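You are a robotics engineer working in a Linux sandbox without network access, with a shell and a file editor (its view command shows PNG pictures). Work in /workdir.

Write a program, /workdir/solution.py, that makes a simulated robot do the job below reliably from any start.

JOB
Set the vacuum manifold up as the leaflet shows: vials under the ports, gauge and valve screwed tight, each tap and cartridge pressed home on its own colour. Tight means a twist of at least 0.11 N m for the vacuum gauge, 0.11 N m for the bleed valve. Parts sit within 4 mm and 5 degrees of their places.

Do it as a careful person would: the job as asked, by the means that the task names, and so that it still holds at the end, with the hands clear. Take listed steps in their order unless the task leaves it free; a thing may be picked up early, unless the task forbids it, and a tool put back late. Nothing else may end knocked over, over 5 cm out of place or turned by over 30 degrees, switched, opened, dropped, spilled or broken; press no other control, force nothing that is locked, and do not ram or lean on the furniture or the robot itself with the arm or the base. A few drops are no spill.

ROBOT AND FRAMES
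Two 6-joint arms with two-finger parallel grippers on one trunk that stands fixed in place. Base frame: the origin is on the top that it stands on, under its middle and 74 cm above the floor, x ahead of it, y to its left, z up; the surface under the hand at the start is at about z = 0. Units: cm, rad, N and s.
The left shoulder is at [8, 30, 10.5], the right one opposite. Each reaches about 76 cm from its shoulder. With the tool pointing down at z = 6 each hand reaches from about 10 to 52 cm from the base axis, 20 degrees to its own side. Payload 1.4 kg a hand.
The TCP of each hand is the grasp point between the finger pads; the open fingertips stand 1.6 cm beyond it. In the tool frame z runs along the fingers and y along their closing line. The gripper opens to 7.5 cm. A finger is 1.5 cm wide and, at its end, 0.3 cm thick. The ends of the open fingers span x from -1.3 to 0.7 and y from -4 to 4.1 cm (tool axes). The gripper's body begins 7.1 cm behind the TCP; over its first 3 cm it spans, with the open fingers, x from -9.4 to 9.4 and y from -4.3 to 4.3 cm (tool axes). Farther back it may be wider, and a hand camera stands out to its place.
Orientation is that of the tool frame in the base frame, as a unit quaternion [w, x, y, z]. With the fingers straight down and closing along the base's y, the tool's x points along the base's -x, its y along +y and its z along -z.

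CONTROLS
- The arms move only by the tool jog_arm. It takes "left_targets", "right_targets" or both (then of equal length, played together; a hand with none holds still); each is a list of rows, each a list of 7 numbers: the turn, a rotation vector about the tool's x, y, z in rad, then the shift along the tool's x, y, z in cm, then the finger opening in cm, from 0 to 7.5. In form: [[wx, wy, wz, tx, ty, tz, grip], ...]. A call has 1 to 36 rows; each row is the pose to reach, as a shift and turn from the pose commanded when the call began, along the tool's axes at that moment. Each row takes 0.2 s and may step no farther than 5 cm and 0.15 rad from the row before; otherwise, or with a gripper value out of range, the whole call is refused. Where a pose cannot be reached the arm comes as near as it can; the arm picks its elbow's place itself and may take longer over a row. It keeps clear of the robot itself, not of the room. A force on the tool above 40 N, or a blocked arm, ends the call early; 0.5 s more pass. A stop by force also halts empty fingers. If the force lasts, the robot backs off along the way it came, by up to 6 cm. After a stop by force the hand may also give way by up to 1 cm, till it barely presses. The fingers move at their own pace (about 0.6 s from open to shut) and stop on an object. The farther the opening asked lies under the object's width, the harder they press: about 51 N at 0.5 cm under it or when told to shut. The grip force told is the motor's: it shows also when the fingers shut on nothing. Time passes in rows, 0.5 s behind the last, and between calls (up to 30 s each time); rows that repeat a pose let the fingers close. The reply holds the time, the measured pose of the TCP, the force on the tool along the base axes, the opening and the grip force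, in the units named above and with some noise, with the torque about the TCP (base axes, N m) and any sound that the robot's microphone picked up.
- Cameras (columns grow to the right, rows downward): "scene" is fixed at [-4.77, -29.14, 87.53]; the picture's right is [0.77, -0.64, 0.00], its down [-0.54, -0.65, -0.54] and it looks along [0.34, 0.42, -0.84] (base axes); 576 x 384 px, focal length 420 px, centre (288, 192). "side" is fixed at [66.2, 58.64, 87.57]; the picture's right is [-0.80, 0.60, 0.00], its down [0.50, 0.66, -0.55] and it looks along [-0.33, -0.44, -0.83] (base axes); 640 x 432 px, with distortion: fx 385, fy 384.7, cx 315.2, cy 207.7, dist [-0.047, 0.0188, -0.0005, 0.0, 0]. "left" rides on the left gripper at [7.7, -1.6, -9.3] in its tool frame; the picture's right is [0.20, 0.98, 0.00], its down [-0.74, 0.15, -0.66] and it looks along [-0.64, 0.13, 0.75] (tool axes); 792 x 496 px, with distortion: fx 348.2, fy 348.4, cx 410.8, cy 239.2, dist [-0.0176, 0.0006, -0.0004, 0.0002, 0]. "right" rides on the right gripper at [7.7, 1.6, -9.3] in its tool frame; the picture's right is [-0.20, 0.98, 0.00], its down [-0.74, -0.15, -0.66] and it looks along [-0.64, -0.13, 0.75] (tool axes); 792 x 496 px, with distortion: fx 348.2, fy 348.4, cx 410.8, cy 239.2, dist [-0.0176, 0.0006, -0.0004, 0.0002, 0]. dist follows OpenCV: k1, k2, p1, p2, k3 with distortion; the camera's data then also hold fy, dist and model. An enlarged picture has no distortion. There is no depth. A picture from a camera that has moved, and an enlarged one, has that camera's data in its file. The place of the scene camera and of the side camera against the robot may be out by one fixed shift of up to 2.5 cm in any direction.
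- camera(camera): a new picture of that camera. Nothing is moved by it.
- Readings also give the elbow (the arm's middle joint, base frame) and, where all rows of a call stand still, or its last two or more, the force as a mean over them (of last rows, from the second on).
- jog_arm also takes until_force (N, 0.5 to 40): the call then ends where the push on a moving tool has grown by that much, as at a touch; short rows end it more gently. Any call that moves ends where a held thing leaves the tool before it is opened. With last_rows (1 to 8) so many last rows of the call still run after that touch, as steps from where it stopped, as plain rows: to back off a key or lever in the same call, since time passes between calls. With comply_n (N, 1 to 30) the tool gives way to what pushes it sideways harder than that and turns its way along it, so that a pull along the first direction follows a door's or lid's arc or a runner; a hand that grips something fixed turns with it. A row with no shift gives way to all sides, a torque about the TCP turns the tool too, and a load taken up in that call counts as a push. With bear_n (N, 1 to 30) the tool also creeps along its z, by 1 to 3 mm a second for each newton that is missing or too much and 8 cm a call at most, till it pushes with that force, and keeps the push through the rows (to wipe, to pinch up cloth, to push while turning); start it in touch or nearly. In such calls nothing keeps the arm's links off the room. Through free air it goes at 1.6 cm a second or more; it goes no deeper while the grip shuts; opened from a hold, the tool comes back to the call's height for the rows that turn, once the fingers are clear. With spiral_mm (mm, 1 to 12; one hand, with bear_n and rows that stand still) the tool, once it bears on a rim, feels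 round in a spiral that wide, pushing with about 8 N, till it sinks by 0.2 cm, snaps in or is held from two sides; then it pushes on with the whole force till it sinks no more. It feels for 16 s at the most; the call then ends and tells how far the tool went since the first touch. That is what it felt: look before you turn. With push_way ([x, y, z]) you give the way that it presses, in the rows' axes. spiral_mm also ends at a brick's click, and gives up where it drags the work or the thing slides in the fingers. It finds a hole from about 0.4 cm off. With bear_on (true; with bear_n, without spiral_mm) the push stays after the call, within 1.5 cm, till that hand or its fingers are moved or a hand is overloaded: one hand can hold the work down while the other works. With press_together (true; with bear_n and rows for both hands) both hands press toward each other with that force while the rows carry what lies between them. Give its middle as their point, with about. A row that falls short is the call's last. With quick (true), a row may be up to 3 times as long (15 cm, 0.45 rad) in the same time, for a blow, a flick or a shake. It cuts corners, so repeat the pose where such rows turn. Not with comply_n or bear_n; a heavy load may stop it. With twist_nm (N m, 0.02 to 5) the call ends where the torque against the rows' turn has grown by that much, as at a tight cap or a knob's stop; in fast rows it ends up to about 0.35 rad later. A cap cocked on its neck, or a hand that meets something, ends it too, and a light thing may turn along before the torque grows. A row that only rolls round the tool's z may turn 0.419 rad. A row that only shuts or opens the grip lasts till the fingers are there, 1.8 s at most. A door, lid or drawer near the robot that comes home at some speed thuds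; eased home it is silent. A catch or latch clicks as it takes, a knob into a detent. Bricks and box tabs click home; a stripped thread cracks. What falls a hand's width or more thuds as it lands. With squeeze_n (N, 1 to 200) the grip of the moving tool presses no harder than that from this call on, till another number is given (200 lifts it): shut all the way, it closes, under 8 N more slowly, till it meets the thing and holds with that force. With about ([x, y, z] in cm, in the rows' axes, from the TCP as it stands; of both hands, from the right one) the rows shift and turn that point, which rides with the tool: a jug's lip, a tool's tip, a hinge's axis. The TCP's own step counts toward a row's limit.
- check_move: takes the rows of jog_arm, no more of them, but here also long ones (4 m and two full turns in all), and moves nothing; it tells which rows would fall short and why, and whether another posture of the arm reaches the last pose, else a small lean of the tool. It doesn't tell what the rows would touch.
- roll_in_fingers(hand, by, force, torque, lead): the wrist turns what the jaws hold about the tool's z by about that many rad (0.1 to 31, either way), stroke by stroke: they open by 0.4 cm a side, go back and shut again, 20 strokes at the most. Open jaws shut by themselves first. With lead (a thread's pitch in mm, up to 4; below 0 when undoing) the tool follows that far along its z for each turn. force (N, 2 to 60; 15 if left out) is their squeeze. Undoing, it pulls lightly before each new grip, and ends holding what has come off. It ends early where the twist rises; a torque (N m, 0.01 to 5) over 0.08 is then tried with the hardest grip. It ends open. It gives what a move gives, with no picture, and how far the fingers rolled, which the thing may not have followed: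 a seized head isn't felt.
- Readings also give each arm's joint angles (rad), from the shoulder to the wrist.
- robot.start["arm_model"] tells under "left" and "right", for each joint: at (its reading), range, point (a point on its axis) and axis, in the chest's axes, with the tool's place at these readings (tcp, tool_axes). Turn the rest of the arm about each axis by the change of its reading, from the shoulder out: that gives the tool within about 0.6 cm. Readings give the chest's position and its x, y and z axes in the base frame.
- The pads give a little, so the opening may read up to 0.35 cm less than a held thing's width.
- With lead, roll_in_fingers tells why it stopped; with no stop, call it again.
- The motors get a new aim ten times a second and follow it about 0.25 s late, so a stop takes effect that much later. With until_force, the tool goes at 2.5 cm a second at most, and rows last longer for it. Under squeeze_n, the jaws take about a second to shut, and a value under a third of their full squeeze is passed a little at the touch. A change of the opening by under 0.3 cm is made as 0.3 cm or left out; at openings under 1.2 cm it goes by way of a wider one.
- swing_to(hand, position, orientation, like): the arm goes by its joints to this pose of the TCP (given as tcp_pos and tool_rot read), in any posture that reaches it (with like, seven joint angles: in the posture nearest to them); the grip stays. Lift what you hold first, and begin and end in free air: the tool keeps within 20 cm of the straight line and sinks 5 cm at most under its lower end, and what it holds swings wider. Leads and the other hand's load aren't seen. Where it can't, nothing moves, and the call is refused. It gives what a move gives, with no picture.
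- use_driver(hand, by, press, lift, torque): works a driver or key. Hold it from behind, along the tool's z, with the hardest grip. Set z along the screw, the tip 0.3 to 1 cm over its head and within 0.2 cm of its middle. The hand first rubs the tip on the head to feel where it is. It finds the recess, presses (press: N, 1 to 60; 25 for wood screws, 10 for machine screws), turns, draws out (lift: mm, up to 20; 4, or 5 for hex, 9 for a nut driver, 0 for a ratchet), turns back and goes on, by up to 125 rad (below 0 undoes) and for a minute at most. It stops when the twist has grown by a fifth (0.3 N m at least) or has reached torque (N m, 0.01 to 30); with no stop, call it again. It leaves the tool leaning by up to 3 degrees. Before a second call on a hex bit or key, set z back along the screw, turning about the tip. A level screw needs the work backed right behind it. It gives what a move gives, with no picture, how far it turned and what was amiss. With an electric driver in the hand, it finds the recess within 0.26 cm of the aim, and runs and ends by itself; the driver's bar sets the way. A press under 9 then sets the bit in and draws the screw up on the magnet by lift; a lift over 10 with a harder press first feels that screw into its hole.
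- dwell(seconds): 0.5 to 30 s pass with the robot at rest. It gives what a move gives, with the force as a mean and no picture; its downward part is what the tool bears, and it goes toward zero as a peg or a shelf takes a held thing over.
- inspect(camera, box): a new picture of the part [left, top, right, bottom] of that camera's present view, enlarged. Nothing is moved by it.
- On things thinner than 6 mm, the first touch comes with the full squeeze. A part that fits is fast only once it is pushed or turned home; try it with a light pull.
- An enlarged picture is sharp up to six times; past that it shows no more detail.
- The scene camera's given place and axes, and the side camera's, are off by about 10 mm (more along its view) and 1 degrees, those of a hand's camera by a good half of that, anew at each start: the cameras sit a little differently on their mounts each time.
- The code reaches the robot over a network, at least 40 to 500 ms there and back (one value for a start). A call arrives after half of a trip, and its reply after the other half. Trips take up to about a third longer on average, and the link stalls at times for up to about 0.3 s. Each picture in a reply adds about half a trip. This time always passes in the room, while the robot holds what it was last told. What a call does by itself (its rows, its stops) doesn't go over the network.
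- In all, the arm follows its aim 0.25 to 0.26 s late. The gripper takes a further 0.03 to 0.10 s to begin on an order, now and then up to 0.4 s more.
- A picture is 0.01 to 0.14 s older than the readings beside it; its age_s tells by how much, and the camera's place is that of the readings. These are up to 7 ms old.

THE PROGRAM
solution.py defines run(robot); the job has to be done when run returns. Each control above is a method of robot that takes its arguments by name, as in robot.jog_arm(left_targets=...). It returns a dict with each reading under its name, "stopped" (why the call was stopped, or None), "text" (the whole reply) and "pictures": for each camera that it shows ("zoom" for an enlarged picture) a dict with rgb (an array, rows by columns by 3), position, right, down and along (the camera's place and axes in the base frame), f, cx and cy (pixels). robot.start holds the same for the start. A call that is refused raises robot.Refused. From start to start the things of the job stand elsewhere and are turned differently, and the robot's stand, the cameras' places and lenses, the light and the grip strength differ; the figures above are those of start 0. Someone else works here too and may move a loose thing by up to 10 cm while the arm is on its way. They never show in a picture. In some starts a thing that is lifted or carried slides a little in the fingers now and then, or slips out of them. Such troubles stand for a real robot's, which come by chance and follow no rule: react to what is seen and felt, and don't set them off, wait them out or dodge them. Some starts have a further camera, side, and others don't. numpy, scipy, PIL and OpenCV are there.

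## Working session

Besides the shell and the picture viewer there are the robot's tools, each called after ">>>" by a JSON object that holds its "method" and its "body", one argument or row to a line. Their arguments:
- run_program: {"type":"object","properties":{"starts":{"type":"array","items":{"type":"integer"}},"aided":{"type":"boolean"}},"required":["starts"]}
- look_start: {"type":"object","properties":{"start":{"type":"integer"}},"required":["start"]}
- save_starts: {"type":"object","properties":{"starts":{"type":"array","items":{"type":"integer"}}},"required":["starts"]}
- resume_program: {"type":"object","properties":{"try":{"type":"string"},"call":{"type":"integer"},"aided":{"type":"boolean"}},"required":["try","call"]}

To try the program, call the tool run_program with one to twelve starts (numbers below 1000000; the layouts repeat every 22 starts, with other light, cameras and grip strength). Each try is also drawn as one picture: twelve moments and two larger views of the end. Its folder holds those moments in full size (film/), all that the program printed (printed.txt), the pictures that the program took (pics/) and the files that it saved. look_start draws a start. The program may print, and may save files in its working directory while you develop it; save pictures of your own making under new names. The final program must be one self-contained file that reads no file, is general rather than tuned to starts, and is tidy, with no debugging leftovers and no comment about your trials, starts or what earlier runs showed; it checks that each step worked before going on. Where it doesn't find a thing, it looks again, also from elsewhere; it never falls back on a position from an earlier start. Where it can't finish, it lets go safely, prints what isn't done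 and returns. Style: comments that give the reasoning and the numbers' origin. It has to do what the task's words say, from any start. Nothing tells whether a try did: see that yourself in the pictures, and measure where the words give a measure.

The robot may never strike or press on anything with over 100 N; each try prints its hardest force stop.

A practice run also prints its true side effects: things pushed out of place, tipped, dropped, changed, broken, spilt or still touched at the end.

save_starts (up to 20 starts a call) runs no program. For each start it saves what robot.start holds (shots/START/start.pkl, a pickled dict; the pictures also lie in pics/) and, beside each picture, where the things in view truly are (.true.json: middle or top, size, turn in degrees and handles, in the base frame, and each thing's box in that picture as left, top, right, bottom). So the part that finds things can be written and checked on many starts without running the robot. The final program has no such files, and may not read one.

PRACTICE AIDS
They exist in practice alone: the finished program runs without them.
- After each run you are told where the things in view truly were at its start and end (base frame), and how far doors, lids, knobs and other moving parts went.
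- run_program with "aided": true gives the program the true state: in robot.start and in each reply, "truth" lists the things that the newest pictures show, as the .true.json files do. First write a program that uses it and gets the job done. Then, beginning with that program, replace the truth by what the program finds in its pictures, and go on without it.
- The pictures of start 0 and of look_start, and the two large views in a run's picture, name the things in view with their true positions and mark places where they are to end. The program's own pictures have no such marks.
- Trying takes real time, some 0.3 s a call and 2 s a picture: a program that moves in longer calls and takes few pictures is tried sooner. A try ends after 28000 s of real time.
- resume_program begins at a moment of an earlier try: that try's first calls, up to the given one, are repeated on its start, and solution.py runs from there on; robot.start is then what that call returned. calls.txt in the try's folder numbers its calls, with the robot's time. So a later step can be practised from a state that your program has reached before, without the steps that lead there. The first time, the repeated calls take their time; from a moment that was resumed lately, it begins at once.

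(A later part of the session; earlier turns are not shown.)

```bash
cd /workdir; cat src/a_geom.py src/b_vision.py
```

```text
import functools
import itertools
import os
os.environ.setdefault("OPENBLAS_NUM_THREADS", "1")      # the matrices are small: threads only cost time

import cv2
import numpy as np
from scipy import ndimage
from scipy.optimize import least_squares
from scipy.spatial.transform import Rotation

cv2.setNumThreads(1)
PI = np.pi
EX, EY, EZ = np.eye(3)
norm = np.linalg.norm


# ======================================================================================
# Poses (4 x 4, cm). A twist is [turn x y z, shift x y z]. All of it works on stacks too.
# ======================================================================================

def unit(v):
    v = np.asarray(v, float)
    return v / np.maximum(norm(v, axis=-1, keepdims=True), 1e-12)


def skew(v):
    v = np.asarray(v, float)
    S = np.zeros(v.shape[:-1] + (3, 3))
    S[..., 2, 1], S[..., 0, 2], S[..., 1, 0] = v[..., 0], v[..., 1], v[..., 2]
    return S - np.swapaxes(S, -1, -2)


def rot(v):
    """Rotation matrix of a rotation vector."""
    v = np.asarray(v, float)
    angle = norm(v, axis=-1)[..., None, None]
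    S = skew(unit(v))
    return np.eye(3) + np.sin(angle) * S + (1 - np.cos(angle)) * (S @ S)


def pose(R=np.eye(3), p=(0, 0, 0)):
    R, p = np.asarray(R, float), np.asarray(p, float)
    M = np.zeros(np.broadcast_shapes(R.shape[:-2], p.shape[:-1]) + (4, 4))
    M[..., :3, :3], M[..., :3, 3], M[..., 3, 3] = R, p, 1
    return M


def shift(*p):
    return pose(p=p[0] if len(p) == 1 else p)


def turn(axis, angle):
    return pose(rot(np.multiply.outer(angle, axis)))


def flat(x, y, yaw=0.0, z=0.0):
    return shift(x, y, z) @ turn(EZ, yaw)


def yaw_of(M):
    return np.arctan2(M[..., 1, 0], M[..., 0, 0])


def wrap(angle):
    return (angle + PI) % (2 * PI) - PI


def inv(M):
    R = np.swapaxes(M[..., :3, :3], -1, -2)
    return pose(R, -(R @ M[..., :3, 3:])[..., 0])


def apply(M, P):
    """Points (n x 3) moved by a pose, or by each of a stack of poses."""
    P = np.asarray(P, float)
    if P.ndim == 1:
        return M[..., :3, :3] @ P + M[..., :3, 3]
    return P @ np.swapaxes(M[..., :3, :3], -1, -2) + M[..., None, :3, 3]


def from_twist(v):
    v = np.asarray(v, float)
    return pose(rot(v[..., :3]), v[..., 3:])


def to_twist(M):
    turns = Rotation.from_matrix(M[..., :3, :3].reshape(-1, 3, 3)).as_rotvec()
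    return np.concatenate([turns.reshape(M.shape[:-2] + (3,)), M[..., :3, 3]], -1)


def adjoint(M):
    """Takes a small twist in the frame M to the same motion in the frame that M is given in."""
    A = np.zeros(M.shape[:-2] + (6, 6))
    A[..., :3, :3] = A[..., 3:, 3:] = M[..., :3, :3]
    A[..., 3:, :3] = skew(M[..., :3, 3]) @ M[..., :3, :3]
    return A


def frame(z, x, p=(0, 0, 0)):
    """The pose with this z axis whose x axis is as near to x as may be."""
    z = unit(z)
    y = unit(np.cross(z, x))
    return pose(np.stack(np.broadcast_arrays(np.cross(y, z), y, z), -1), p)


def angle_between(a, b):
    return np.arccos(np.clip((unit(a) * unit(b)).sum(-1), -1, 1))


def spread(turns, shifts):
    """Covariance of a twist from its standard deviations (degrees, cm), each one number or three."""
    return np.diag(np.r_[np.radians(np.broadcast_to(turns, 3)), np.broadcast_to(shifts, 3)] ** 2)


# ======================================================================================
# The arms as drawn. Lengths and limits are read off robot.start["arm_model"].
# q = base yaw, shoulder, elbow, wrist pitch, wrist yaw, roll; all zero points the arm up.
# ======================================================================================

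SIDES = {"left": 1, "right": -1}
UPPER, FORE, FORE_BEND, WRIST = 26.4, 25.224, 0.2402, 7.4
TCP_OFFSET = np.array([4.4, 0, 16.63])                  # from where the last two axes cross
LINKS = np.array([[6, 30, 10.5], [2, 0, 0], [0, 0, UPPER],
                  [-FORE * np.sin(FORE_BEND), 0, FORE * np.cos(FORE_BEND)], [0, 0, WRIST], [0, 0, 0]])
AXES = [2, 1, 1, 1, 0, 2]
Q_LOW = np.array([-2.583, -1.535, 0.035, -1.535, -1.535, -2.059])
Q_HIGH = np.array([2.583, 2.059, 3.054, 1.535, 1.535, 2.059])


def joints_of(side, reading):
    j, s = np.asarray(reading, float), SIDES[side]
    return np.array([-s * j[0], j[1], j[3], j[4], -s * (j[5] - PI / 2), -s * j[6]])


def reading_of(side, q):
    s = SIDES[side]
    return [float(v) for v in (-s * q[0], q[1], 0, q[2], q[3], PI / 2 - s * q[4], -s * q[5])]


def chain(side, q, flaws=None):
    """Frames of the six links and of the tool. flaws: a small pose error before each joint."""
    q = np.asarray(q, float)
    frames, M = [], np.eye(4)
    for j, axis in enumerate(AXES):
        step = shift(LINKS[j] * [1, SIDES[side], 1])
        J = np.zeros(q.shape[:-1] + (4, 4))
        a, b = (axis + 1) % 3, (axis + 2) % 3
        J[..., axis, axis] = J[..., 3, 3] = 1
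        J[..., a, a] = J[..., b, b] = np.cos(q[..., j])
        J[..., b, a] = np.sin(q[..., j])
        J[..., a, b] = -J[..., b, a]
        M = M @ (step if flaws is None else step @ flaws[j]) @ J
        frames.append(M)
    return frames + [M @ shift(TCP_OFFSET)]


def forward(side, q):
    return chain(side, q)[-1]


def inverse(side, M):
    """Joint angles for tool poses (elbow up) and the least room to a limit (rad; below 0: no reach)."""
    R = M[..., :3, :3]
    W = M[..., :3, 3] - R @ TCP_OFFSET - LINKS[0] * [1, SIDES[side], 1]
    yaw = np.arctan2(W[..., 1], W[..., 0])
    c, s = np.cos(yaw), np.sin(yaw)
    ahead = c[..., None] * R[..., 0, :] + s[..., None] * R[..., 1, :]      # rows of R in the arm's plane
    across = c[..., None] * R[..., 1, :] - s[..., None] * R[..., 0, :]
    swing = -np.arcsin(np.clip(across[..., 2], -1, 1))
    pitch = (np.arctan2(ahead[..., 2], R[..., 2, 2]) + 1.2) % (2 * PI) - 1.2
    roll = np.arctan2(across[..., 0], across[..., 1])
    r = np.hypot(W[..., 0], W[..., 1]) - LINKS[1, 0] - WRIST * np.sin(pitch)
    h = W[..., 2] - WRIST * np.cos(pitch)
    cos = (r * r + h * h - UPPER ** 2 - FORE ** 2) / (2 * UPPER * FORE)
    bend = np.arccos(np.clip(cos, -1, 1))
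    shoulder = np.arctan2(r, h) - np.arctan2(FORE * np.sin(bend), UPPER + FORE * np.cos(bend))
    q = np.stack([yaw, shoulder, bend + FORE_BEND, pitch - shoulder - bend - FORE_BEND, swing, roll], -1)
    room = np.minimum(q - Q_LOW, Q_HIGH - q).min(-1)
    # A nearly straight elbow, or a wrist near the base axis, makes the joints race: count both as limits.
    return q, np.minimum.reduce([room, (0.97 - cos) * 2, (np.hypot(W[..., 0], W[..., 1]) - 7) / 20])


def jacobian(side, q, point=(0, 0, 0)):
    """Turn (rad) of the tool and shift (cm) of a point on it, along the base axes, for a radian of each joint."""
    F = chain(side, q)
    axes = np.stack([M[..., :3, axis] for M, axis in zip(F, AXES)], -1)
    levers = np.stack([apply(F[-1], point) - M[..., :3, 3] for M in F[:6]], -1)
    return np.concatenate([axes, np.cross(axes, levers, axis=-2)], -2)
from a_geom import *  #dev


# ======================================================================================
# Pictures, shapes, and the fit of a shape's edges to pictures
# ======================================================================================

# Brightness and two colour differences. They are linear in R, G, B, so blur does not move an edge.
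OPPONENT = np.array([[1 / 3, 1 / 3, 1 / 3], [0.7, -0.7, 0], [0.4, 0.4, -0.8]], np.float32)
# What lies inside an edge, against outside. The fourth channel is the faint green of glass.
LIGHT, DARK, GLASS, ANY = np.eye(4)[0], -np.eye(4)[0], np.eye(4)[3], np.zeros(4)


def tint(rgb):
    v = OPPONENT @ np.array(rgb, float)
    return unit([0, v[1], v[2], 0])


COLOURS = {"red": tint([175, 30, 30]), "yellow": tint([205, 165, 25]), "green": tint([30, 125, 60]),
           "blue": tint([25, 65, 165]), "purple": tint([105, 45, 150])}       # in the ports' order
BRASS = tint([170, 115, 20])


class Picture:
    """One picture with its camera's data. pose is the best knowledge of where the camera stood."""

    def __init__(self, data, balance=None):
        self.rgb = data["rgb"]
        self.f, self.fy = data["f"], data.get("fy", data["f"])
        self.centre = np.array([data["cx"], data["cy"]])
        self.dist = np.array(data.get("dist", np.zeros(5)), float)
        u, _, v = np.linalg.svd(np.array([data["right"], data["down"], data["along"]]).T)
        self.given = self.pose = pose(u @ v, data["position"])
        self.size = np.array(self.rgb.shape[1::-1])
        self.balance = self.grey_balance() if balance is None else balance
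        self.side = self.q = self.opening = None

    def grey_balance(self):
        """Gains that make the bench, which fills most of a picture, grey."""
        px = self.rgb[::6, ::6].reshape(-1, 3).astype(float)
        grey = (px.min(1) > 0.6 * px.max(1)) & (px.max(1) < 250) & (px.mean(1) > np.percentile(px.mean(1), 40))
        middle = np.median(px[grey], 0) if grey.sum() > 50 else np.ones(3)
        return (middle.mean() / middle).astype(np.float32)

    @property
    def image(self):
        return channels(self).astype(np.float32) / 32

    def at(self, uv):
        return sample(channels(self), uv).astype(np.float32) / 32

    def pixels(self, P):
        """Pixels of points given in the camera's frame."""
        z = np.maximum(P[..., 2], 0.3)
        x, y = np.clip(P[..., 0] / z, -3, 3), np.clip(P[..., 1] / z, -3, 3)
        k1, k2, p1, p2, _ = self.dist
        r = x * x + y * y
        g = 1 + r * (k1 + k2 * r)
        return np.stack([self.f * (x * g + 2 * p1 * x * y + p2 * (r + 2 * x * x)),
                         self.fy * (y * g + p1 * (r + 2 * y * y) + 2 * p2 * x * y)], -1) + self.centre

    def project(self, P):
        return self.pixels((np.asarray(P, float) - self.pose[:3, 3]) @ self.pose[:3, :3])

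    def inside(self, uv, border=3):
        return ((uv > border) & (uv < self.size - 1 - border)).all(-1)

    def rays(self, uv):
        K = np.array([[self.f, 0, self.centre[0]], [0, self.fy, self.centre[1]], [0, 0, 1]])
        xy = cv2.undistortPoints(np.asarray(uv, float).reshape(-1, 1, 2), K, self.dist)[:, 0]
        return unit(np.c_[xy, np.ones(len(xy))] @ self.pose[:3, :3].T)

    def on_level(self, uv, z):
        d = self.rays(uv)
        return self.pose[:3, 3] + d * ((z - self.pose[2, 3]) / np.minimum(d[:, 2], -0.02))[:, None]


@functools.lru_cache(maxsize=32)
def channels(picture):
    """Brightness, two colour differences and the tint of glass, in 32nds to save memory."""
    smooth = cv2.GaussianBlur(picture.rgb.astype(np.float32), (0, 0), 0.7)
    # Glass is about 4 % greener than what lies behind it. The logarithm makes that the same in the shade.
    logs = cv2.log(cv2.transform(cv2.GaussianBlur(smooth, (0, 0), 1.1), np.c_[np.diag(picture.balance), [8] * 3]))
    green = np.clip(cv2.transform(logs, np.float32([[-0.6, 1, -0.4]])), -0.05, 0.12) * 700
    return (cv2.merge([cv2.transform(smooth, OPPONENT * picture.balance), green]) * 32).astype(np.int16)


def sample(image, uv):
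    """The image's values at pixels uv (rows x columns x 2), interpolated."""
    return cv2.remap(image, np.ascontiguousarray(uv, np.float32), None, cv2.INTER_LINEAR,
                     borderMode=cv2.BORDER_REPLICATE)


class Solid:
    """A box, or a cone along z, round the origin of M. planes: rows (normal, offset) that bound it there."""

    def __init__(self, M, half, planes, is_round):
        self.M, self.half, self.planes, self.is_round = M, np.asarray(half, float), planes, is_round
        self.centre, self.radius = M[:3, 3], norm(self.half[is_round:])
        self.normals = planes[:, :3] @ M[:3, :3].T
        self.offsets = planes[:, 3] + self.normals @ self.centre
        self.extent = np.minimum(np.abs(M[:3, :3]) @ self.half, self.radius)

    def moved(self, M):
        return Solid(M @ self.M, self.half, self.planes, self.is_round)

    def gap(self, P):
        """Distance of points from the body (a cone counts with its wide end); below 0 inside."""
        d = np.abs((P - self.centre) @ self.M[:3, :3])
        if self.is_round:
            d = np.stack([np.hypot(d[..., 0], d[..., 1]), d[..., 2]], -1)
        d = d - self.half[self.is_round:]
        return norm(np.maximum(d, 0), axis=-1) + np.minimum(d.max(-1), 0)

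    def entry(self, P, eye, skin):
        """What share of the way from eye to each point lies before the body, shrunk by skin (1: all of it)."""
        slope = (P - eye) @ self.normals.T
        t = (self.offsets - skin - self.normals @ eye) / np.where(np.abs(slope) < 1e-9, 1e-9, slope)
        enter = np.where(slope < 0, t, 0).max(-1, initial=0)
        return np.where(enter < np.where(slope >= 0, t, 1).min(-1, initial=1), enter, 1)


def box(x, y, z):
    low, high = np.array([x, y, z], float).T
    half = (high - low) / 2
    return Solid(shift(low + half), half, np.c_[np.r_[np.eye(3), -np.eye(3)], np.r_[half, half]], 0)


def cone(z0, z1, r0, r1=None, x=0.0, y=0.0):
    r1 = r0 if r1 is None else r1
    a, r, h = np.arange(16) * PI / 8, max(r0, r1), (z1 - z0) / 2
    sides = unit(np.c_[np.cos(a), np.sin(a), np.full(16, (r0 - r1) / (2 * h))])
    planes = np.c_[np.r_[sides, [EZ, -EZ]], np.r_[np.full(16, sides[0, 0] * (r0 + r1) / 2), h, h]]
    return Solid(shift(x, y, z0 + h), [r, r, h], planes, 1)


def rod(a, b, radius):
    return cone(0, norm(b - a), radius).moved(frame(b - a, [0.3, 0.5, 0.1], a))


def free_sight(solids, P, eye, skin=0.03):
    """What share of the way from eye to each point is free."""
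    out, ray = np.ones(len(P)), P - eye
    length = np.maximum((ray * ray).sum(1), 1e-9)
    for s in solids:
        to = s.centre - eye
        along = ray @ to
        t = np.clip(along / length, 0, out)
        near = np.flatnonzero(to @ to - t * (2 * along - t * length) < s.radius ** 2)
        if len(near):
            out[near] = np.minimum(out[near], s.entry(P[near], eye, skin))
    return out


def hidden(solids, P, eye, skin=0.03):
    return free_sight(solids, P, eye, skin) < 1


# An edge is a table with a row for each point on it: place, tangent, the way out, what lies inside.
NO_EDGES = np.zeros((0, 13))


def edge_rows(P, tangent, out, look):
    return np.hstack([np.broadcast_to(v, (len(P), np.shape(v)[-1])) for v in (P, tangent, out, look)])


def moved_edges(M, rows):
    return np.hstack([apply(M, rows[:, :3]), rows[:, 3:6] @ M[:3, :3].T, rows[:, 6:9] @ M[:3, :3].T, rows[:, 9:]])


def line(a, b, n, out=EZ, look=ANY):
    a, b = np.array(a, float), np.array(b, float)
    return edge_rows(a + np.outer((np.arange(n) + 0.5) / n, b - a), unit(b - a), out, look)


def circle(x, y, z, r, n, look=ANY):
    a = (np.arange(n) + 0.5) * 2 * PI / n
    out = np.c_[np.cos(a), np.sin(a), np.zeros(n)]
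    return edge_rows([x, y, z] + r * out, np.cross(EZ, out), out, look)


def rectangle(x, y, z, nx, ny, look=ANY, corner=0.3):
    """A level rectangle, without its corners, which are rounded."""
    return np.vstack([line([x[0] + corner, y[k], z], [x[1] - corner, y[k], z], nx, (2 * k - 1) * EY, look)
                      for k in (0, 1)] +
                     [line([x[k], y[0] + corner, z], [x[k], y[1] - corner, z], ny, (2 * k - 1) * EX, look)
                      for k in (0, 1)])


def flanks(eye, z0, z1, r0, r1, n, look=ANY, x=0.0, y=0.0):
    """The two outlines of a cone along z, as seen from eye."""
    v = eye - [x, y, z0]
    cos = (r0 + (r1 - r0) / (z1 - z0) * v[2]) / max(np.hypot(v[0], v[1]), 1e-6)
    if abs(cos) >= 0.98:
        return NO_EDGES
    rows = []
    for a in np.arctan2(v[1], v[0]) + np.arccos(cos) * np.array([-1, 1]):
        out = np.array([np.cos(a), np.sin(a), 0])
        rows.append(line([x, y, z0] + r0 * out, [x, y, z1] + r1 * out, n, out, look))
    return np.vstack(rows)


class Shape:
    """A thing's solids and edges in its own frame. curved(eye) gives the edges that depend on the view;
    faint is the least contrast that counts as an edge."""

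    def __init__(self, solids, edges=(), curved=None, faint=1.0, clear=False):
        self.solids, self.curved, self.faint, self.clear = list(solids), curved, faint, clear
        self.edges = np.vstack([NO_EDGES, *edges])

    def seen_from(self, eye):
        rows = self.edges if self.curved is None else np.vstack([self.edges, self.curved(eye)])
        return rows if self.clear else rows[~hidden(self.solids, rows[:, :3], eye)]

    def placed(self, M):
        return [s.moved(M) for s in self.solids]


class Outline:
    """The edges of a shape at pose M that a picture should show: pixels, normals and looks."""

    def __init__(self, picture, shape, M, screens=()):
        self.picture, self.faint = picture, shape.faint
        rows = shape.seen_from(apply(inv(M), picture.pose[:3, 3]))
        self.all = len(rows)
        to_camera = inv(picture.pose) @ M
        P = apply(to_camera, rows[:, :3])
        keep = (P[:, 2] > 2) & picture.inside(picture.pixels(P))
        keep[keep] = ~hidden(screens, apply(M, rows[keep, :3]), picture.pose[:3, 3], -0.1)
        self.rows = rows[keep]
        self.points, self.look = self.rows[:, :3], self.rows[:, 9:]
        self.scale = picture.f / P[keep, 2].mean() if keep.any() else 1         # px for a cm
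        self.place(M)

    def place(self, M):
        to_camera = inv(self.picture.pose) @ M
        self.uv, along, out = self.picture.pixels(apply(to_camera, np.vstack(
            [self.points, self.points + 0.01 * self.rows[:, 3:6], self.points + 0.01 * self.rows[:, 6:9]]))
        ).reshape(3, -1, 2)
        normal = unit((along - self.uv)[:, ::-1] * [1, -1])
        self.normal = normal * np.where((normal * (out - self.uv)).sum(1) < 0, -1, 1)[:, None]

    def contrast(self, reach, step=0.5):
        """How well the picture shows each edge at offsets along its normal (1: a fair edge)."""
        gap = max(1, round(1 / step))
        offsets = np.arange(-round(reach / step) - gap, round(reach / step) + gap + 1) * step
        v = self.picture.at(self.uv[:, None] + offsets[:, None] * self.normal[:, None])
        change = v[:, :-2 * gap] - v[:, 2 * gap:]
        strength = np.where(self.look.any(1)[:, None], (change * self.look[:, None]).sum(2),
                            norm(change[..., :3], axis=2))
        # A fair edge steps by 5 % of the brightness round it, and by more than the grain.
        return offsets[gap:-gap], strength / (2.5 + 0.05 * v[:, gap:-gap, 0]) / self.faint

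    def match(self, reach):
        """For each point the offset (px) of the edge that it most likely is, and whether there is one."""
        offsets, c = self.contrast(reach + 0.5, max(0.5, reach / 16))
        peak = (c[:, 1:-1] >= c[:, :-2]) & (c[:, 1:-1] > c[:, 2:]) & (c[:, 1:-1] > 1)
        merit = peak * np.sqrt(np.abs(c[:, 1:-1])) * np.exp(-0.5 * (offsets[1:-1] / (0.7 * reach)) ** 2)
        k, i = np.arange(len(c)), merit.argmax(1) + 1
        a, b, d = c[k, i - 1], c[k, i], c[k, i + 1]
        fine = 0.5 * (a - d) / np.minimum(a - 2 * b + d, -1e-6) * (offsets[1] - offsets[0])
        return offsets[i] + np.clip(fine, -1, 1), peak.any(1)

    def jacobian(self, M):
        """Pixels along the normal for each unit of a twist in the shape's frame."""
        to_camera = inv(self.picture.pose) @ M
        P = apply(to_camera, self.points)
        g = self.normal * self.picture.f / P[:, 2:]
        g = np.c_[g, -(g * P[:, :2]).sum(1) / P[:, 2]] @ to_camera[:3, :3]
        return np.c_[np.cross(self.points, g), g]


class Fit:
    """pose; info: what the pictures tell about it; seen: edge points in view; score: the share found."""

    def __init__(self, M, info, seen, score):
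        self.pose, self.info, self.seen, self.score = M, info, seen, score


def fit(shape, M, pictures, prior, reaches, screens=lambda picture: (), mean=None):
    """Move a shape from M till its edges lie on the pictures' edges. prior: covariance round mean (or M).
    reaches: how far (cm, but 2 px at least) an edge is sought in each round."""
    mean = M if mean is None else mean
    stiffness = np.linalg.inv(prior)
    for n, reach in enumerate(reaches):
        if n % 2 == 0:
            outlines = [o for o in (Outline(p, shape, M, screens(p)) for p in pictures) if len(o.points) > 3]
        if not outlines:
            return Fit(M, np.zeros((6, 6)), 0, 0.0)
        rows, seen = [], 0
        for o in outlines:
            o.place(M)
            pixels = np.clip(reach * o.scale, 2, 60)
            offset, ok = o.match(pixels)
            rows.append(np.c_[o.jacobian(M), offset, np.full(len(ok), pixels)][ok])
            seen += len(ok)
        rows = np.vstack(rows)
        J, error, pixels = rows[:, :6], rows[:, 6], rows[:, 7]
        back, x = to_twist(inv(M) @ mean), np.zeros(6)
        # Neighbouring points err alike, so each counts as no better than 1.5 px.
        for width in (0.5, 0.35, 0.25, 0.25, 0.25):
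            weight = 1 / (1 + ((error - J @ x) / (width * pixels)) ** 2) ** 2 / np.maximum(1.5, pixels / 2) ** 2
            info = J.T @ (J * weight[:, None])
            x = np.linalg.solve(info + stiffness, J.T @ (weight * error) + stiffness @ back)
        M = M @ from_twist(x)
    return Fit(M, info, seen, (np.abs(error - J @ x) < pixels / 2).sum() / seen)


def narrowing(first, last):
    """Reaches for a fit, each two thirds of the one before."""
    return np.geomspace(max(first, last), last, 2 + int(np.log(max(first / last, 1)) / 0.4))


def slide(shape, M, picture, reach, screens=(), keep=1):
    """Poses that show the shape slid across the picture (by up to reach cm) onto the best matches."""
    o = Outline(picture, shape, M, screens)
    if len(o.points) < 8:
        return [M]
    reach *= o.scale
    step = max(1.5, reach / 14)
    grid = np.arange(-reach, reach + 0.1, step)
    moves = np.stack(np.meshgrid(grid, grid), -1).reshape(-1, 2)
    pick = slice(None, None, max(1, len(o.points) // 150))
    uv, normal, look = o.uv[pick] + moves[:, None], o.normal[pick] * step * 0.8, o.look[pick]
    a, b = picture.at(uv - normal), picture.at(uv + normal)
    c = np.where(look.any(1), ((a - b) * look).sum(2), 0.6 * norm((a - b)[..., :3], axis=2))
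    merit = np.tanh(np.maximum(c, -2) / (2.5 + 0.025 * (a + b)[..., 0]) / (3 * shape.faint)).mean(1)
    out = []
    for _ in range(keep):
        best = moves[merit.argmax()]
        merit[norm(moves - best, axis=1) < 3 * step] = -1
        out.append(shift(picture.pose[:3, :2] @ best / o.scale) @ M)
    return out
```

```bash
cd /workdir; cat src/c_shapes.py src/d_calib.py src/e_world.py
```

```text
from b_vision import *  #dev


# ======================================================================================
# The things of the kit. Sizes are measured in calibrated hand pictures, to about 0.03 cm.
# Each frame has z = 0 at the thing's foot and z up as it is to stand in the end.
# ======================================================================================

def span(half, middle=0.0):
    return middle - half, middle + half


def turned_edges(eye, profile, looks, step):
    """The outline of a turned part. profile: (radius, z) from foot to top; looks: one for each stretch."""
    rows, profile = [], np.array(profile, float)
    normals = unit(np.diff(profile, axis=0)[:, ::-1] * [1, -1])
    for k, look in enumerate(looks):
        (r0, z0), (r1, z1) = profile[k:k + 2]
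        if z1 - z0 > 0.25:
            rows.append(flanks(eye, z0, z1, r0, r1, max(3, round((z1 - z0) / step)), look))
        if k and normals[k - 1, 0] * normals[k, 1] - normals[k - 1, 1] * normals[k, 0] > 0.2:
            # A rim is an outline where one of its two faces is turned to the eye and the other is not.
            rim = circle(0, 0, z0, r0, max(12, round(2 * PI * r0 / step)), look)
            faces = [rim[:, 6:9] * n[0] + EZ * n[1] for n in normals[k - 1:k + 1]]
            a, b = ((f * unit(eye - rim[:, :3])).sum(1) for f in faces)
            rim[:, 6:9] = unit(faces[0] + faces[1])
            rows.append(rim[a * b < 0])
    return np.vstack(rows)


def turned(profile, looks, marks=(), extra=(), step=0.2, faint=1.0):
    """A round part. marks: (z, radius, look above it) of lines painted round it."""
    solids = [cone(z0, z1, r0, r1) for (r0, z0), (r1, z1) in zip(profile, profile[1:]) if z1 > z0]
    rings = [circle(0, 0, z, r, 24, look) for z, r, look in marks]
    for ring in rings:
        ring[:, 6:9] = -EZ
    return Shape(solids, [*rings, *extra], lambda eye: turned_edges(eye, profile, looks, step), faint)


def box_outline(eye, x, y, z, n, look=ANY):
    """Those edges of a box where a face that is turned to the eye meets one that is not."""
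    rows, ends = [], np.array([x, y, z], float)
    for k in range(3):
        i, j = (k + 1) % 3, (k + 2) % 3
        for s, t in ((0, 0), (0, 1), (1, 0), (1, 1)):
            if ((eye[i] > ends[i, s]) == s) != ((eye[j] > ends[j, t]) == t):
                a, out = np.zeros((2, 3)), np.zeros(3)
                a[:, k], a[:, i], a[:, j], out[[i, j]] = ends[k] + [0.08, -0.08], ends[i, s], ends[j, t], [s - .5, t - .5]
                rows.append(line(*a, n, out, look))
    return np.vstack([NO_EDGES, *rows])


def tap_shape(colour):
    """The lever points along x."""
    body = turned([(0, 0), (0.17, 0), (0.19, 0.78), (0.55, 0.78), (0.6, 0.86), (0.6, 2.42), (0.54, 2.42), (0.54, 3.58),
                   (0, 3.58)], [colour] * 8, step=0.15)
    lever = (0.55, 1.28), span(0.18), (1.07, 2.2)
    return Shape(body.solids + [box(*lever)], [], lambda eye: np.vstack([body.curved(eye), box_outline(eye, *lever, 6)]))


def cartridge_shape(colour):
    profile = [(0, 0), (0.18, 0), (0.21, 0.75), (0.455, 0.75), (0.8, 1.07), (0.8, 3.79), (0.8, 7.22), (1.045, 7.22),
               (1.045, 7.4), (0, 7.4)]
    return turned(profile, [ANY] * 5 + [colour] * 4, [(3.79, 0.8, colour)])


def vial_shape():
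    """Glass, with a white band under its mouth."""
    dim = DARK + 0.2 * GLASS
    return turned([(0, 0), (0.6, 0), (0.8, 0.27), (0.8, 5.4), (0.8, 6.63), (0.8, 7.5), (0, 7.5)],
                  [dim, dim, dim, ANY, dim, dim], [(5.4, 0.8, -dim), (6.63, 0.8, dim)], step=0.15, faint=0.6)


def valve_shape():
    return turned([(0, 0), (0.42, 0), (0.42, 0.6), (0.78, 0.6), (0.78, 1.5), (1.32, 1.5), (1.32, 3.17), (0, 3.17)],
                  [BRASS] * 7, extra=[circle(0, 0, 3.17, 0.27, 12, DARK)])


def gauge_shape():
    profile = [(0, 0), (0.425, 0), (0.425, 0.6), (0.8, 0.6), (0.8, 1.5), (1.6, 1.5), (2.085, 1.67), (2.085, 3.15),
               (1.96, 3.3), (0, 3.3)]
    return turned(profile, [BRASS] * 4 + [DARK] * 5, extra=[circle(0, 0, 3.3, 1.87, 40, LIGHT)], step=0.25)


def handle(x, y, z):
    """The flat grip of the rack or the cover: its solid and its edges."""
    posts = [line([a, b, z[0] + 0.3], [a, b, z[1] - 0.3], 4, unit([a, b - np.mean(y), 0])) for a in x for b in y]
    return box(x, y, z), np.vstack([rectangle(x, y, z[1], 8, 2), *posts])


PORTS = [np.array([3.8 * k, -2.42]) for k in range(-2, 3)]     # in the cover, and the holes under them in the rack
BOSSES = {"gauge": np.array([-7.2, 3.18]), "valve": np.array([7.2, 3.18])}
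COVER_UNDER, COVER_TOP, PORT_TOP, BOSS_TOP = 2.0, 3.2, 4.05, 4.1
RACK_FLOOR, RACK_TOP = 0.25, 4.6


def cover_shape():
    x, y = span(11.22), span(5.72)
    grip, edges = handle(span(2.48), span(0.55, 1.8), (COVER_TOP, 6.15))
    solids = [box(x, y, (COVER_UNDER, COVER_TOP)), grip]
    edges = [edges, rectangle(x, y, COVER_TOP, 26, 13), rectangle(x, y, COVER_UNDER, 16, 8)]
    for port, colour in zip(PORTS, COLOURS.values()):
        solids.append(cone(COVER_TOP, PORT_TOP, 0.7, x=port[0], y=port[1]))
        edges += [circle(*port, COVER_TOP, 1.36, 28, colour), circle(*port, PORT_TOP, 0.17, 8, DARK),
                  circle(*port, PORT_TOP, 0.71, 12, LIGHT)]
    for boss in BOSSES.values():
        solids.append(cone(COVER_TOP, BOSS_TOP, 1, x=boss[0], y=boss[1]))
        edges += [circle(*boss, BOSS_TOP, 0.99, 20), circle(*boss, COVER_TOP, 0.99, 20, BRASS),
                  circle(*boss, BOSS_TOP, 0.575, 12, DARK)]
    return Shape(solids, edges)


def rack_shape():
    x, y = span(10.36), span(4.87)
    grip, edges = handle(span(2.02), span(0.55, 1.28), (RACK_TOP, 8.77))
    edges = [edges, rectangle(x, y, RACK_TOP, 26, 13), rectangle(x, y, 1.25, 12, 6, LIGHT),
             rectangle(x, y, RACK_FLOOR, 12, 6, LIGHT)] + [circle(*hole, RACK_TOP, 0.82, 20, DARK) for hole in PORTS]
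    return Shape([box(x, y, (z - 0.2, z)) for z in (RACK_TOP, 1.25, RACK_FLOOR)] + [grip], edges)


TANK_HALF, TANK_TOP, TANK_WALL, TANK_FLOOR = (11.22, 5.72), 10.0, 0.7, 0.7


def tank_shape(glass=True):
    """The hose barb points along x and the label is on the side toward -y. These two alone tell its ends apart."""
    a, b = TANK_HALF
    to_barb = frame(EX, EZ, [a, 2.5, 2.9])
    barb = [(0, 0), (0.78, 0), (0.78, 0.5), (0.4, 0.5), (0.4, 2.6), (0, 2.6)]

    def outline(eye):
        # Of the glass only the outline is sure: within it all is a little darker and greener.
        rows, look = [], DARK + 0.3 * GLASS
        for k, (half, other) in enumerate(((a, b), (b, a))):
            for s in (-1, 1):
                out, along = s * np.eye(3)[k], np.eye(3)[1 - k] * (other - 1)
                for z, up in ((TANK_TOP - 0.1, 1), (0.05, -1)):
                    if (eye @ out > half) != ((eye[2] - z) * up > 0):
                        middle = out * (half - 0.05) + z * EZ
                        rows.append(line(middle - along, middle + along, 60 if k else 30, out + up * EZ, look))
        for s, t in ((1, 1), (1, -1), (-1, 1), (-1, -1)):
            sides = flanks(eye, 0.7, TANK_TOP - 0.7, 0.6, 0.6, 24, look, s * (a - 0.6), t * (b - 0.6))
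            rows.append(sides[(sides[:, 6] * s > 0) & (sides[:, 7] * t > 0)])
        hose = turned_edges(apply(inv(to_barb), eye), barb, [ANY] * 5, 0.25)
        return np.vstack(rows * glass + [moved_edges(to_barb, hose)])

    label = moved_edges(frame(-EY, EX, [0, -b, 1.97]), rectangle(span(5.52), span(0.72), 0, 24, 5, corner=0.1))
    walls = [box(span(TANK_WALL / 2, s * (a - TANK_WALL / 2)), span(b), (0, TANK_TOP)) for s in (-1, 1)]
    walls += [box(span(a), span(TANK_WALL / 2, s * (b - TANK_WALL / 2)), (0, TANK_TOP)) for s in (-1, 1)]
    return Shape(walls + [cone(0, 2.6, 0.78).moved(to_barb)], [label], outline, faint=0.35, clear=True)


def leaflet_shape():
    """A card of 42 x 30 cm on a stand. It faces along -x and leans back by 30 degrees."""
    card = turn(EY, 0.52) @ frame(-EX, -EY)
    solids = [box(span(21.2), (0, 30.4), (-0.5, 0)).moved(card), box((6, 20), span(21.2), (0, 9))]
    return Shape(solids, [moved_edges(card, rectangle(span(21.18), (0.2, 30.4), 0, 40, 30, LIGHT))], clear=True)


# The grey holder blocks are screwed to the bench: x, y, half length, height, holes' pitch, radius and number.
HOLDERS = [(0, 0, 11.01, 3.0, 4.2, 0.805, 5), (9, 0, 11.01, 3.0, 4.2, 0.765, 5),
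           (-9, 0, 11.01, 1.5, 4.2, 0.165, 5), (6.5, 27.02, 7.01, 1.5, 8.0, 0.5, 2)]
HOLDER_HOLES = np.array([[x, y + pitch * (k - (n - 1) / 2), height, r]
                         for x, y, _, height, pitch, r, n in HOLDERS for k in range(n)])


def holders_shape():
    solids, edges = [], [circle(*hole, 20 if hole[3] > 0.4 else 8, DARK) for hole in HOLDER_HOLES]
    for x, y, half, height, *_ in HOLDERS:
        solids.append(box(span(2.01, x), span(half, y), (0, height)))
        edges += [rectangle(span(2.01, x), span(half, y), height, 4, 14),
                  rectangle(span(2.01, x), span(half, y), 0, 3, 8, DARK)]
    return Shape(solids, edges)


def walls_shape():
    """The bench stands in a corner of the room. In the holders' frame, as they are screwed to the bench."""
    return Shape([box((-70, 60), (-45, -35.3), (0, 120)), box((34, 50), (-45, 120), (0, 120))])


def unseen_shape():
    """Till all is found, the hands keep off all that may be there: the tank is 10 cm high, the leaflet 26."""
    return Shape([box((12, 90), (-90, 90), (0, 12)), box((53, 90), (-90, 90), (0, 28))])


# The hand, in the tool's frame. Its tips touch the bench 1.27 cm beyond the TCP that is read.
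TIP = 1.27


def fingers_shape(opening):
    """The fingers' outline as the hand's own camera sees it when they are open."""
    edges = []
    for s in (-1, 1):
        pad = np.array([[-0.54, 0, 1.07], [-1.31, -0.02, 0.12], [-2.46, 0.04, -1.13], [-3.66, 0.12, -2.53],
                        [-4.86, 0.23, -3.63]])
        back = np.array([[0.74, 0.24, 0.97], [0.74, 0.47, -0.33], [0.74, 0.69, -1.53], [0.74, 1.665, -3.83],
                         [0.74, 2.42, -5.63]])
        end = np.array([[0.44, 0, TIP], [-0.16, 0, TIP], [0.64, 0.08, TIP], [0.64, 0.2, TIP]])
        pad, back, end = ((P + [0, opening / 2, 0]) * [1, s, 1] for P in (pad, back, end))
        edges += [line(a, b, 7, -s * EY, DARK) for a, b in zip(pad, pad[1:])]
        edges += [line(a, b, 7, s * EY, DARK) for a, b in zip(back, back[1:])]
        edges += [line(*end[:2], 5, -s * EY, DARK), line(*end[2:], 6, EZ, DARK)]
    return Shape([], edges)
from c_shapes import *  #dev


# ======================================================================================
# Self-calibration. The readings come from the motors, so the hand is degrees and
# millimetres off them. Every sighting of a thing ties the arm's flaws to that thing's
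# pose; least squares over all sightings gives both.
# ======================================================================================

# The hand cameras as the pictures' data place them on the tool.
MOUNTS = {"left": from_twist([-0.600, -0.488, 1.3035, 7.77, -1.59, -9.345]),
          "right": from_twist([-0.516, -0.631, 1.6895, 7.79, 1.60, -9.24])}


def flaw_prior():
    """Each flaw's mean and spread: a joint's zero is off by degrees, a link hardly at all, and all arms sag alike."""
    sizes = [np.r_[np.radians([0.4, 0.5, 2.0]), 0.5, 0.5, 0.4]]
    sizes += [np.r_[np.radians(np.where(np.arange(3) == axis, 2.5, 0.12)), 0.05, 0.05, 0.05] for axis in AXES[1:]]
    sizes = np.concatenate(sizes + [np.r_[np.radians([0.5] * 3), 0.5, 0.5, 0.8], np.full(3, 0.006)])
    mean = np.zeros(len(sizes))
    mean[[1, 5, 42, 43, 44]] = -0.015, -0.26, 0.012, -0.006, 0.010
    return mean, sizes


class ArmModel:
    """One arm as it really is. x: a twist before each joint, one of the camera, the sag of three joints."""

    MEAN, SPREAD = flaw_prior()

    def __init__(self, side):
        self.side = side
        self.set(self.MEAN)

    def set(self, x):
        self.x = x
        self.flaws = from_twist(x[:36].reshape(6, 6))
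        self.mount = MOUNTS[self.side] @ from_twist(x[36:42])

    @staticmethod
    def weight(q):
        """The lever of the hand's weight about shoulder, elbow and wrist, as a share of its largest."""
        lean = np.sin(np.cumsum(q[..., 1:4], -1)) * [UPPER, FORE, 15]
        return np.cumsum(lean[..., ::-1], -1)[..., ::-1] / [66, 40, 15]

    def frames(self, q):
        q = np.array(q, float)
        q[..., 1:4] += self.x[42:] * self.weight(q)
        return chain(self.side, q, self.flaws)

    def tool(self, q):
        return self.frames(q)[-1]

    def camera(self, q):
        return self.tool(q) @ self.mount

    def solve(self, M, rounds=3):
        """Joint readings at which the tool truly is at M, and the room to the limits."""
        q, room = inverse(self.side, M)
        for _ in range(rounds):
            q, room = inverse(self.side, forward(self.side, q) @ inv(self.tool(q)) @ M)
        return q, room

    def camera_jacobian(self, q):
        """The camera's pose, and its motion (a twist in the base frame) for each unit of x."""
        F = self.frames(q)
        camera = F[-1] @ self.mount
        before = [np.broadcast_to(np.eye(4), camera.shape)] + F[:5]
        parts = [adjoint(M @ shift(LINKS[j] * [1, SIDES[self.side], 1]) @ self.flaws[j]) for j, M in enumerate(before)]
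        sag = np.stack([parts[j][..., 1] for j in (1, 2, 3)], -1) * self.weight(q)[..., None, :]
        return camera, np.concatenate(parts + [adjoint(camera), sag], -1)


class Mark:
    """A thing that stands still and level on the bench."""

    def __init__(self, M):
        self.pose = flat(*M[:2, 3], yaw_of(M))

    def prior(self):
        return flat(*self.pose[:2, 3], yaw_of(self.pose)), np.linalg.inv(spread([0.03, 0.03, 60], [30, 30, 0.02]))


class Survey:
    """Both arms' flaws and the marks' poses, from all sightings so far."""

    # What the model leaves unexplained of a hand's pose.
    REST = spread(0.1, 0.035)

    def __init__(self):
        self.arms = {side: ArmModel(side) for side in SIDES}
        self.size = len(ArmModel.SPREAD)
        self.sightings = {side: [] for side in SIDES}
        self.finger_sightings = {side: [] for side in SIDES}
        self.marks = []
        self.covariance = np.diag(np.tile(ArmModel.SPREAD ** 2, 2))

    def add(self, picture, mark, result):
        """result: the fit of the mark's shape to that picture alone."""
        seen = inv(picture.pose) @ result.pose
        A = adjoint(inv(self.arms[picture.side].mount @ seen))
        play = np.linalg.inv(A @ self.REST @ A.T)
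        weight = result.info - result.info @ np.linalg.solve(result.info + play, result.info)
        self.sightings[picture.side].append((picture.q, mark, seen, weight))
        if mark not in self.marks:
            self.marks.append(mark)

    def add_fingers(self, picture, result):
        self.finger_sightings[picture.side].append((inv(picture.pose) @ result.pose, result.info))

    def columns(self, side):
        return np.arange(self.size) + self.size * list(SIDES).index(side)

    def solve(self, rounds=2):
        n = 2 * self.size
        for _ in range(rounds):
            H, g = np.zeros((n + 6 * len(self.marks),) * 2), np.zeros(n + 6 * len(self.marks))

            def take(columns, J, W, error):
                # A sighting that is far out is most likely a false one: it counts the less for it.
                W = W / (1 + error @ W @ error / 30)
                H[np.ix_(columns, columns)] += J.T @ W @ J
                g[columns] -= J.T @ W @ error

            for k, mark in enumerate(self.marks):
                mean, W = mark.prior()
                at = slice(n + 6 * k, n + 6 * k + 6)
                H[at, at] += W
                g[at] -= W @ to_twist(inv(mean) @ mark.pose)
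            for side, arm in self.arms.items():
                own = self.columns(side)
                H[own, own] += ArmModel.SPREAD ** -2
                g[own] -= (arm.x - ArmModel.MEAN) * ArmModel.SPREAD ** -2
                for seen, W in self.finger_sightings[side]:
                    take(own[36:42], -adjoint(arm.mount), W, to_twist(inv(arm.mount @ seen)))
                if self.sightings[side]:
                    q, marks, seen, weights = zip(*self.sightings[side])
                    cameras, J = arm.camera_jacobian(np.array(q))
                    poses = np.array([m.pose for m in marks])
                    errors, J = to_twist(inv(cameras @ np.array(seen)) @ poses), -adjoint(inv(poses)) @ J
                    for i, mark in enumerate(marks):
                        take(np.r_[own, n + 6 * self.marks.index(mark) + np.arange(6)], np.c_[J[i], np.eye(6)],
                             weights[i], errors[i])
            self.covariance = np.linalg.inv(H)
            step = self.covariance @ g
            for side, arm in self.arms.items():
                arm.set(arm.x + step[self.columns(side)])
            for k, mark in enumerate(self.marks):
                mark.pose = mark.pose @ from_twist(step[n + 6 * k:n + 6 * k + 6])

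    def doubt(self, side, q, M, mark=None):
        """Covariance (in its own frame) of where a thing at M lies against the hand in the postures q."""
        arm = self.arms[side]
        camera, J = arm.camera_jacobian(q)
        J, columns = -adjoint(inv(M)) @ J, self.columns(side)
        first = 2 * self.size + 6 * (self.marks.index(mark) if mark in self.marks else len(self.covariance))
        if first < len(self.covariance):
            J = np.concatenate([J, np.broadcast_to(np.eye(6), J.shape[:-1] + (6,))], -1)
            columns = np.r_[columns, first + np.arange(6)]
        A = adjoint(inv(M) @ camera @ inv(arm.mount))
        return J @ self.covariance[np.ix_(columns, columns)] @ J.swapaxes(-1, -2) + A @ self.REST @ A.swapaxes(-1, -2)

    def update(self, picture):
        """Give a hand's picture the camera pose that the present calibration tells."""
        picture.pose = self.arms[picture.side].camera(picture.q)
        return picture
from d_calib import *  #dev


# ======================================================================================
# The things on the bench, the hand as a cloud of balls, and the room between them
# ======================================================================================

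class Thing:
    """Something on the bench. pose is None while it is not known where it is."""

    def __init__(self, name, shape, kind=None, colour=None):
        self.name, self.shape, self.kind, self.colour = name, shape, kind or name, colour
        self.holder = self.grip = None      # the arm that has it, and the tool's pose in the thing's frame
        self.pose = self.mark = None
        self.score = 0.0                    # the share of its edges that showed when it was found

    @property
    def pose(self):
        return self._pose

    @pose.setter
    def pose(self, M):
        self._pose, self.solids = M, [] if M is None else self.shape.placed(M)

    def balls(self):
        """Balls (x, y, z, radius) that fill its solids, or for a plate line its rim."""
        out = []
        for s in self.shape.solids:
            a, b, h = s.half
            if not s.is_round:
                r = min(h, 0.5)
                P = rectangle(span(max(a - r, 0)), span(max(b - r, 0)), r - h, int(a * 2) + 1, int(b * 2) + 1, corner=-0.2)
            elif h < 0.6 * a:
                r = max(h, 0.2)
                P = circle(0, 0, 0, max(a - r, 0), 10)
            else:
                r, P = a, line([0, 0, min(a / 2 - h, -0.01)], [0, 0, max(h - a / 2, 0.01)], int(2 * h / a))
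            out.append(np.c_[apply(s.M, P[:, :3]), np.full(len(P), r)])
        return np.vstack(out)


# A finger's outline, measured in the hand's own pictures: z, its edge toward -x, and its thickness there.
# The other edge is straight, at x = 0.74, and the pad is flat.
FINGER = np.array([[-6.7, -9.4, 2.4], [-5.5, -9.4, 2.4], [-3.7, -5.0, 1.6], [-1.5, -2.8, 0.7], [0.1, -1.35, 0.42],
                   [1.07, -0.54, 0.27], [TIP, -0.3, 0.25]])
FINGER_BACK = 0.74


def finger_balls():
    """One finger, with its pad in the plane y = 0."""
    out, z = [], TIP - 0.125
    while z > -6:
        edge, thick = (np.interp(z, FINGER[:, 0], FINGER[:, k]) for k in (1, 2))
        r = thick / 2
        count = 2 + int((FINGER_BACK - edge - thick) / max(thick, 0.4))
        out += [(x, r, z, r) for x in np.linspace(edge + r, FINGER_BACK - r, count)]
        if r > 0.25:        # the balls round the edges off: put the edges back
            out += [(edge + 0.1, 0.1, z, 0.1), (FINGER_BACK - 0.1, thick - 0.1, z, 0.1), (FINGER_BACK - 0.1, 0.1, z, 0.1)]
        z -= 0.3 + 0.3 * thick
    return np.array(out)


FINGER_BALLS = finger_balls()


@functools.lru_cache(maxsize=64)
def hand_balls(side, opening):
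    """Fingers, rail, motor and camera. What is far from the fingertips is made fatter, as it errs more."""
    y = -2.0 * SIDES[side]
    rail = [(x, v, -7.9, 1.5) for x in np.linspace(-8.5, -0.3, 6) for v in np.linspace(-3.2, 3.2, 5)]
    motor = [(-4.4, 0, z, 3.6) for z in (-11.5, -14, -16.6)] + [(-8.3, v, -10, 1.8) for v in (-1.5, 1.5)]
    camera = [(x, y + v, z, 1.6) for x, z in ((8.6, -10.5), (9.7, -11.5), (8.6, -12.2)) for v in (-1.1, 1.1)]
    stalk = [(x, y * x / 9, -12, 2.0) for x in (0.5, 3, 5.5)]
    fingers = [(FINGER_BALLS + [0, opening / 2, 0, 0]) * [1, s, 1, 1] for s in (-1, 1)]
    balls = np.vstack([*fingers, rail, motor, camera, stalk])
    balls[:, 3] += 0.03 * np.maximum(-1.5 - balls[:, 2], 0)
    return balls


@functools.lru_cache(maxsize=64)
def hand_solids(opening):
    """What of the hand hides things from a camera."""
    out = [box((-9.6, 0.8), span(4), (-9, -6.7)), cone(-20, -9, 3.2, x=-4.4)]
    for z0, z1 in ((0.5, TIP), (-0.3, 0.5), (-1.5, -0.3), (-2.6, -1.5), (-3.8, -2.6), (-6.7, -3.8)):
        edge, thick = (np.interp(z0, FINGER[:, 0], FINGER[:, k]) for k in (1, 2))
        out += [box((edge, FINGER_BACK), span(thick / 2, s * (opening + thick) / 2), (z0, z1)) for s in (-1, 1)]
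    return out


def room_between(solids, P, radii, cap):
    """The least gap, up to cap, between the solids and each set of balls (P: sets x balls x 3)."""
    least = np.full(P.shape[:2], float(cap)).ravel()
    points, reach = P.reshape(-1, 3), np.tile(radii, len(P))
    low, high = (points - reach[:, None] - cap).T.copy(), (points + reach[:, None] + cap).T.copy()
    first, last = low.min(1, initial=np.inf), high.max(1, initial=-np.inf)
    for s in solids:
        a, b = s.centre - s.extent, s.centre + s.extent
        if (a < last).all() and (b > first).all():
            near = np.flatnonzero((low[2] < b[2]) & (low[1] < b[1]) & (high[1] > a[1]))
            near = near[(low[0, near] < b[0]) & (high[0, near] > a[0]) & (high[2, near] > a[2])]
            if len(near):
                least[near] = np.minimum(least[near], s.gap(points[near]) - reach[near])
    return least.reshape(P.shape[:2]).min(1)


LINK_RADIUS = 4.6


def furniture():
    """The arms' feet and plates, and the scene camera's stand, as the side camera shows them."""
    out = [cone(0, 7, 6.5), rod(np.array([0, 0, 5.0]), np.array([-6, -6, 60]), 5)]
    for s in SIDES.values():
        out += [box((1, 10.8), span(10.5, 30 * s), (0, 1)), cone(0, 14, 5.2, x=6, y=30 * s)]
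    return out


class World:
    def __init__(self):
        self.things, self.arms, self.fixed = {}, {}, furniture()

    def add(self, thing):
        self.things[thing.name] = thing
        return thing

    def solids(self, but=()):
        return [s for t in self.things.values() if t not in but and t.holder is None for s in t.solids]

    def screens(self, picture, but=()):
        """All that can hide a thing in this picture. Glass hides nothing."""
        return picture.robot + [s for t in self.things.values() if t not in but and t.holder is None
                                and t.kind not in ("tank", "vial", "unseen") for s in t.solids]

    def room(self, arm, Q, opening, cap=1.0, but=(), load=None):
        """The least gap round the arm in each of the postures Q, and the height of the hand's lowest point.
        load: balls that it carries (tool frame)."""
        F = arm.model.frames(Q)
        balls = hand_balls(arm.side, round(float(opening), 1))
        balls = balls if load is None else np.vstack([balls, load])
        P = apply(F[-1], balls[:, :3])
        shoulder, elbow, wrist, hand = (F[k][:, None, :3, 3] for k in (1, 2, 3, 4))
        t = np.linspace(0, 1, 7)[:, None]
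        links = np.concatenate([shoulder + t[3:] * (elbow - shoulder), elbow + t[1:] * (wrist - elbow), hand], 1)
        others = [s for other in self.arms.values() if other is not arm and other not in but for s in other.solids(1.5)]
        gap = room_between(self.fixed + others + self.solids(but), np.concatenate([P, links], 1),
                           np.r_[balls[:, 3], np.full(links.shape[1], LINK_RADIUS)], cap)
        # The hand, and above all its camera, can also meet its own arm.
        big = (balls[:, 3] > 1) & (balls[:, 3] < 3)
        for a, b, size in ((shoulder, elbow, LINK_RADIUS), (elbow, wrist, LINK_RADIUS - 1)):
            along = np.clip(((P[:, big] - a) * (b - a)).sum(2) / ((b - a) ** 2).sum(2), 0, 1)
            own = norm(P[:, big] - a - along[..., None] * (b - a), axis=2) - balls[big, 3] - size
            gap = np.minimum(gap, np.where(own.min(1) < 0, own.min(1), cap))
        return gap, (P[..., 2] - balls[:, 3] - 0.2 * (balls[:, 3] > 1)).min(1)
```

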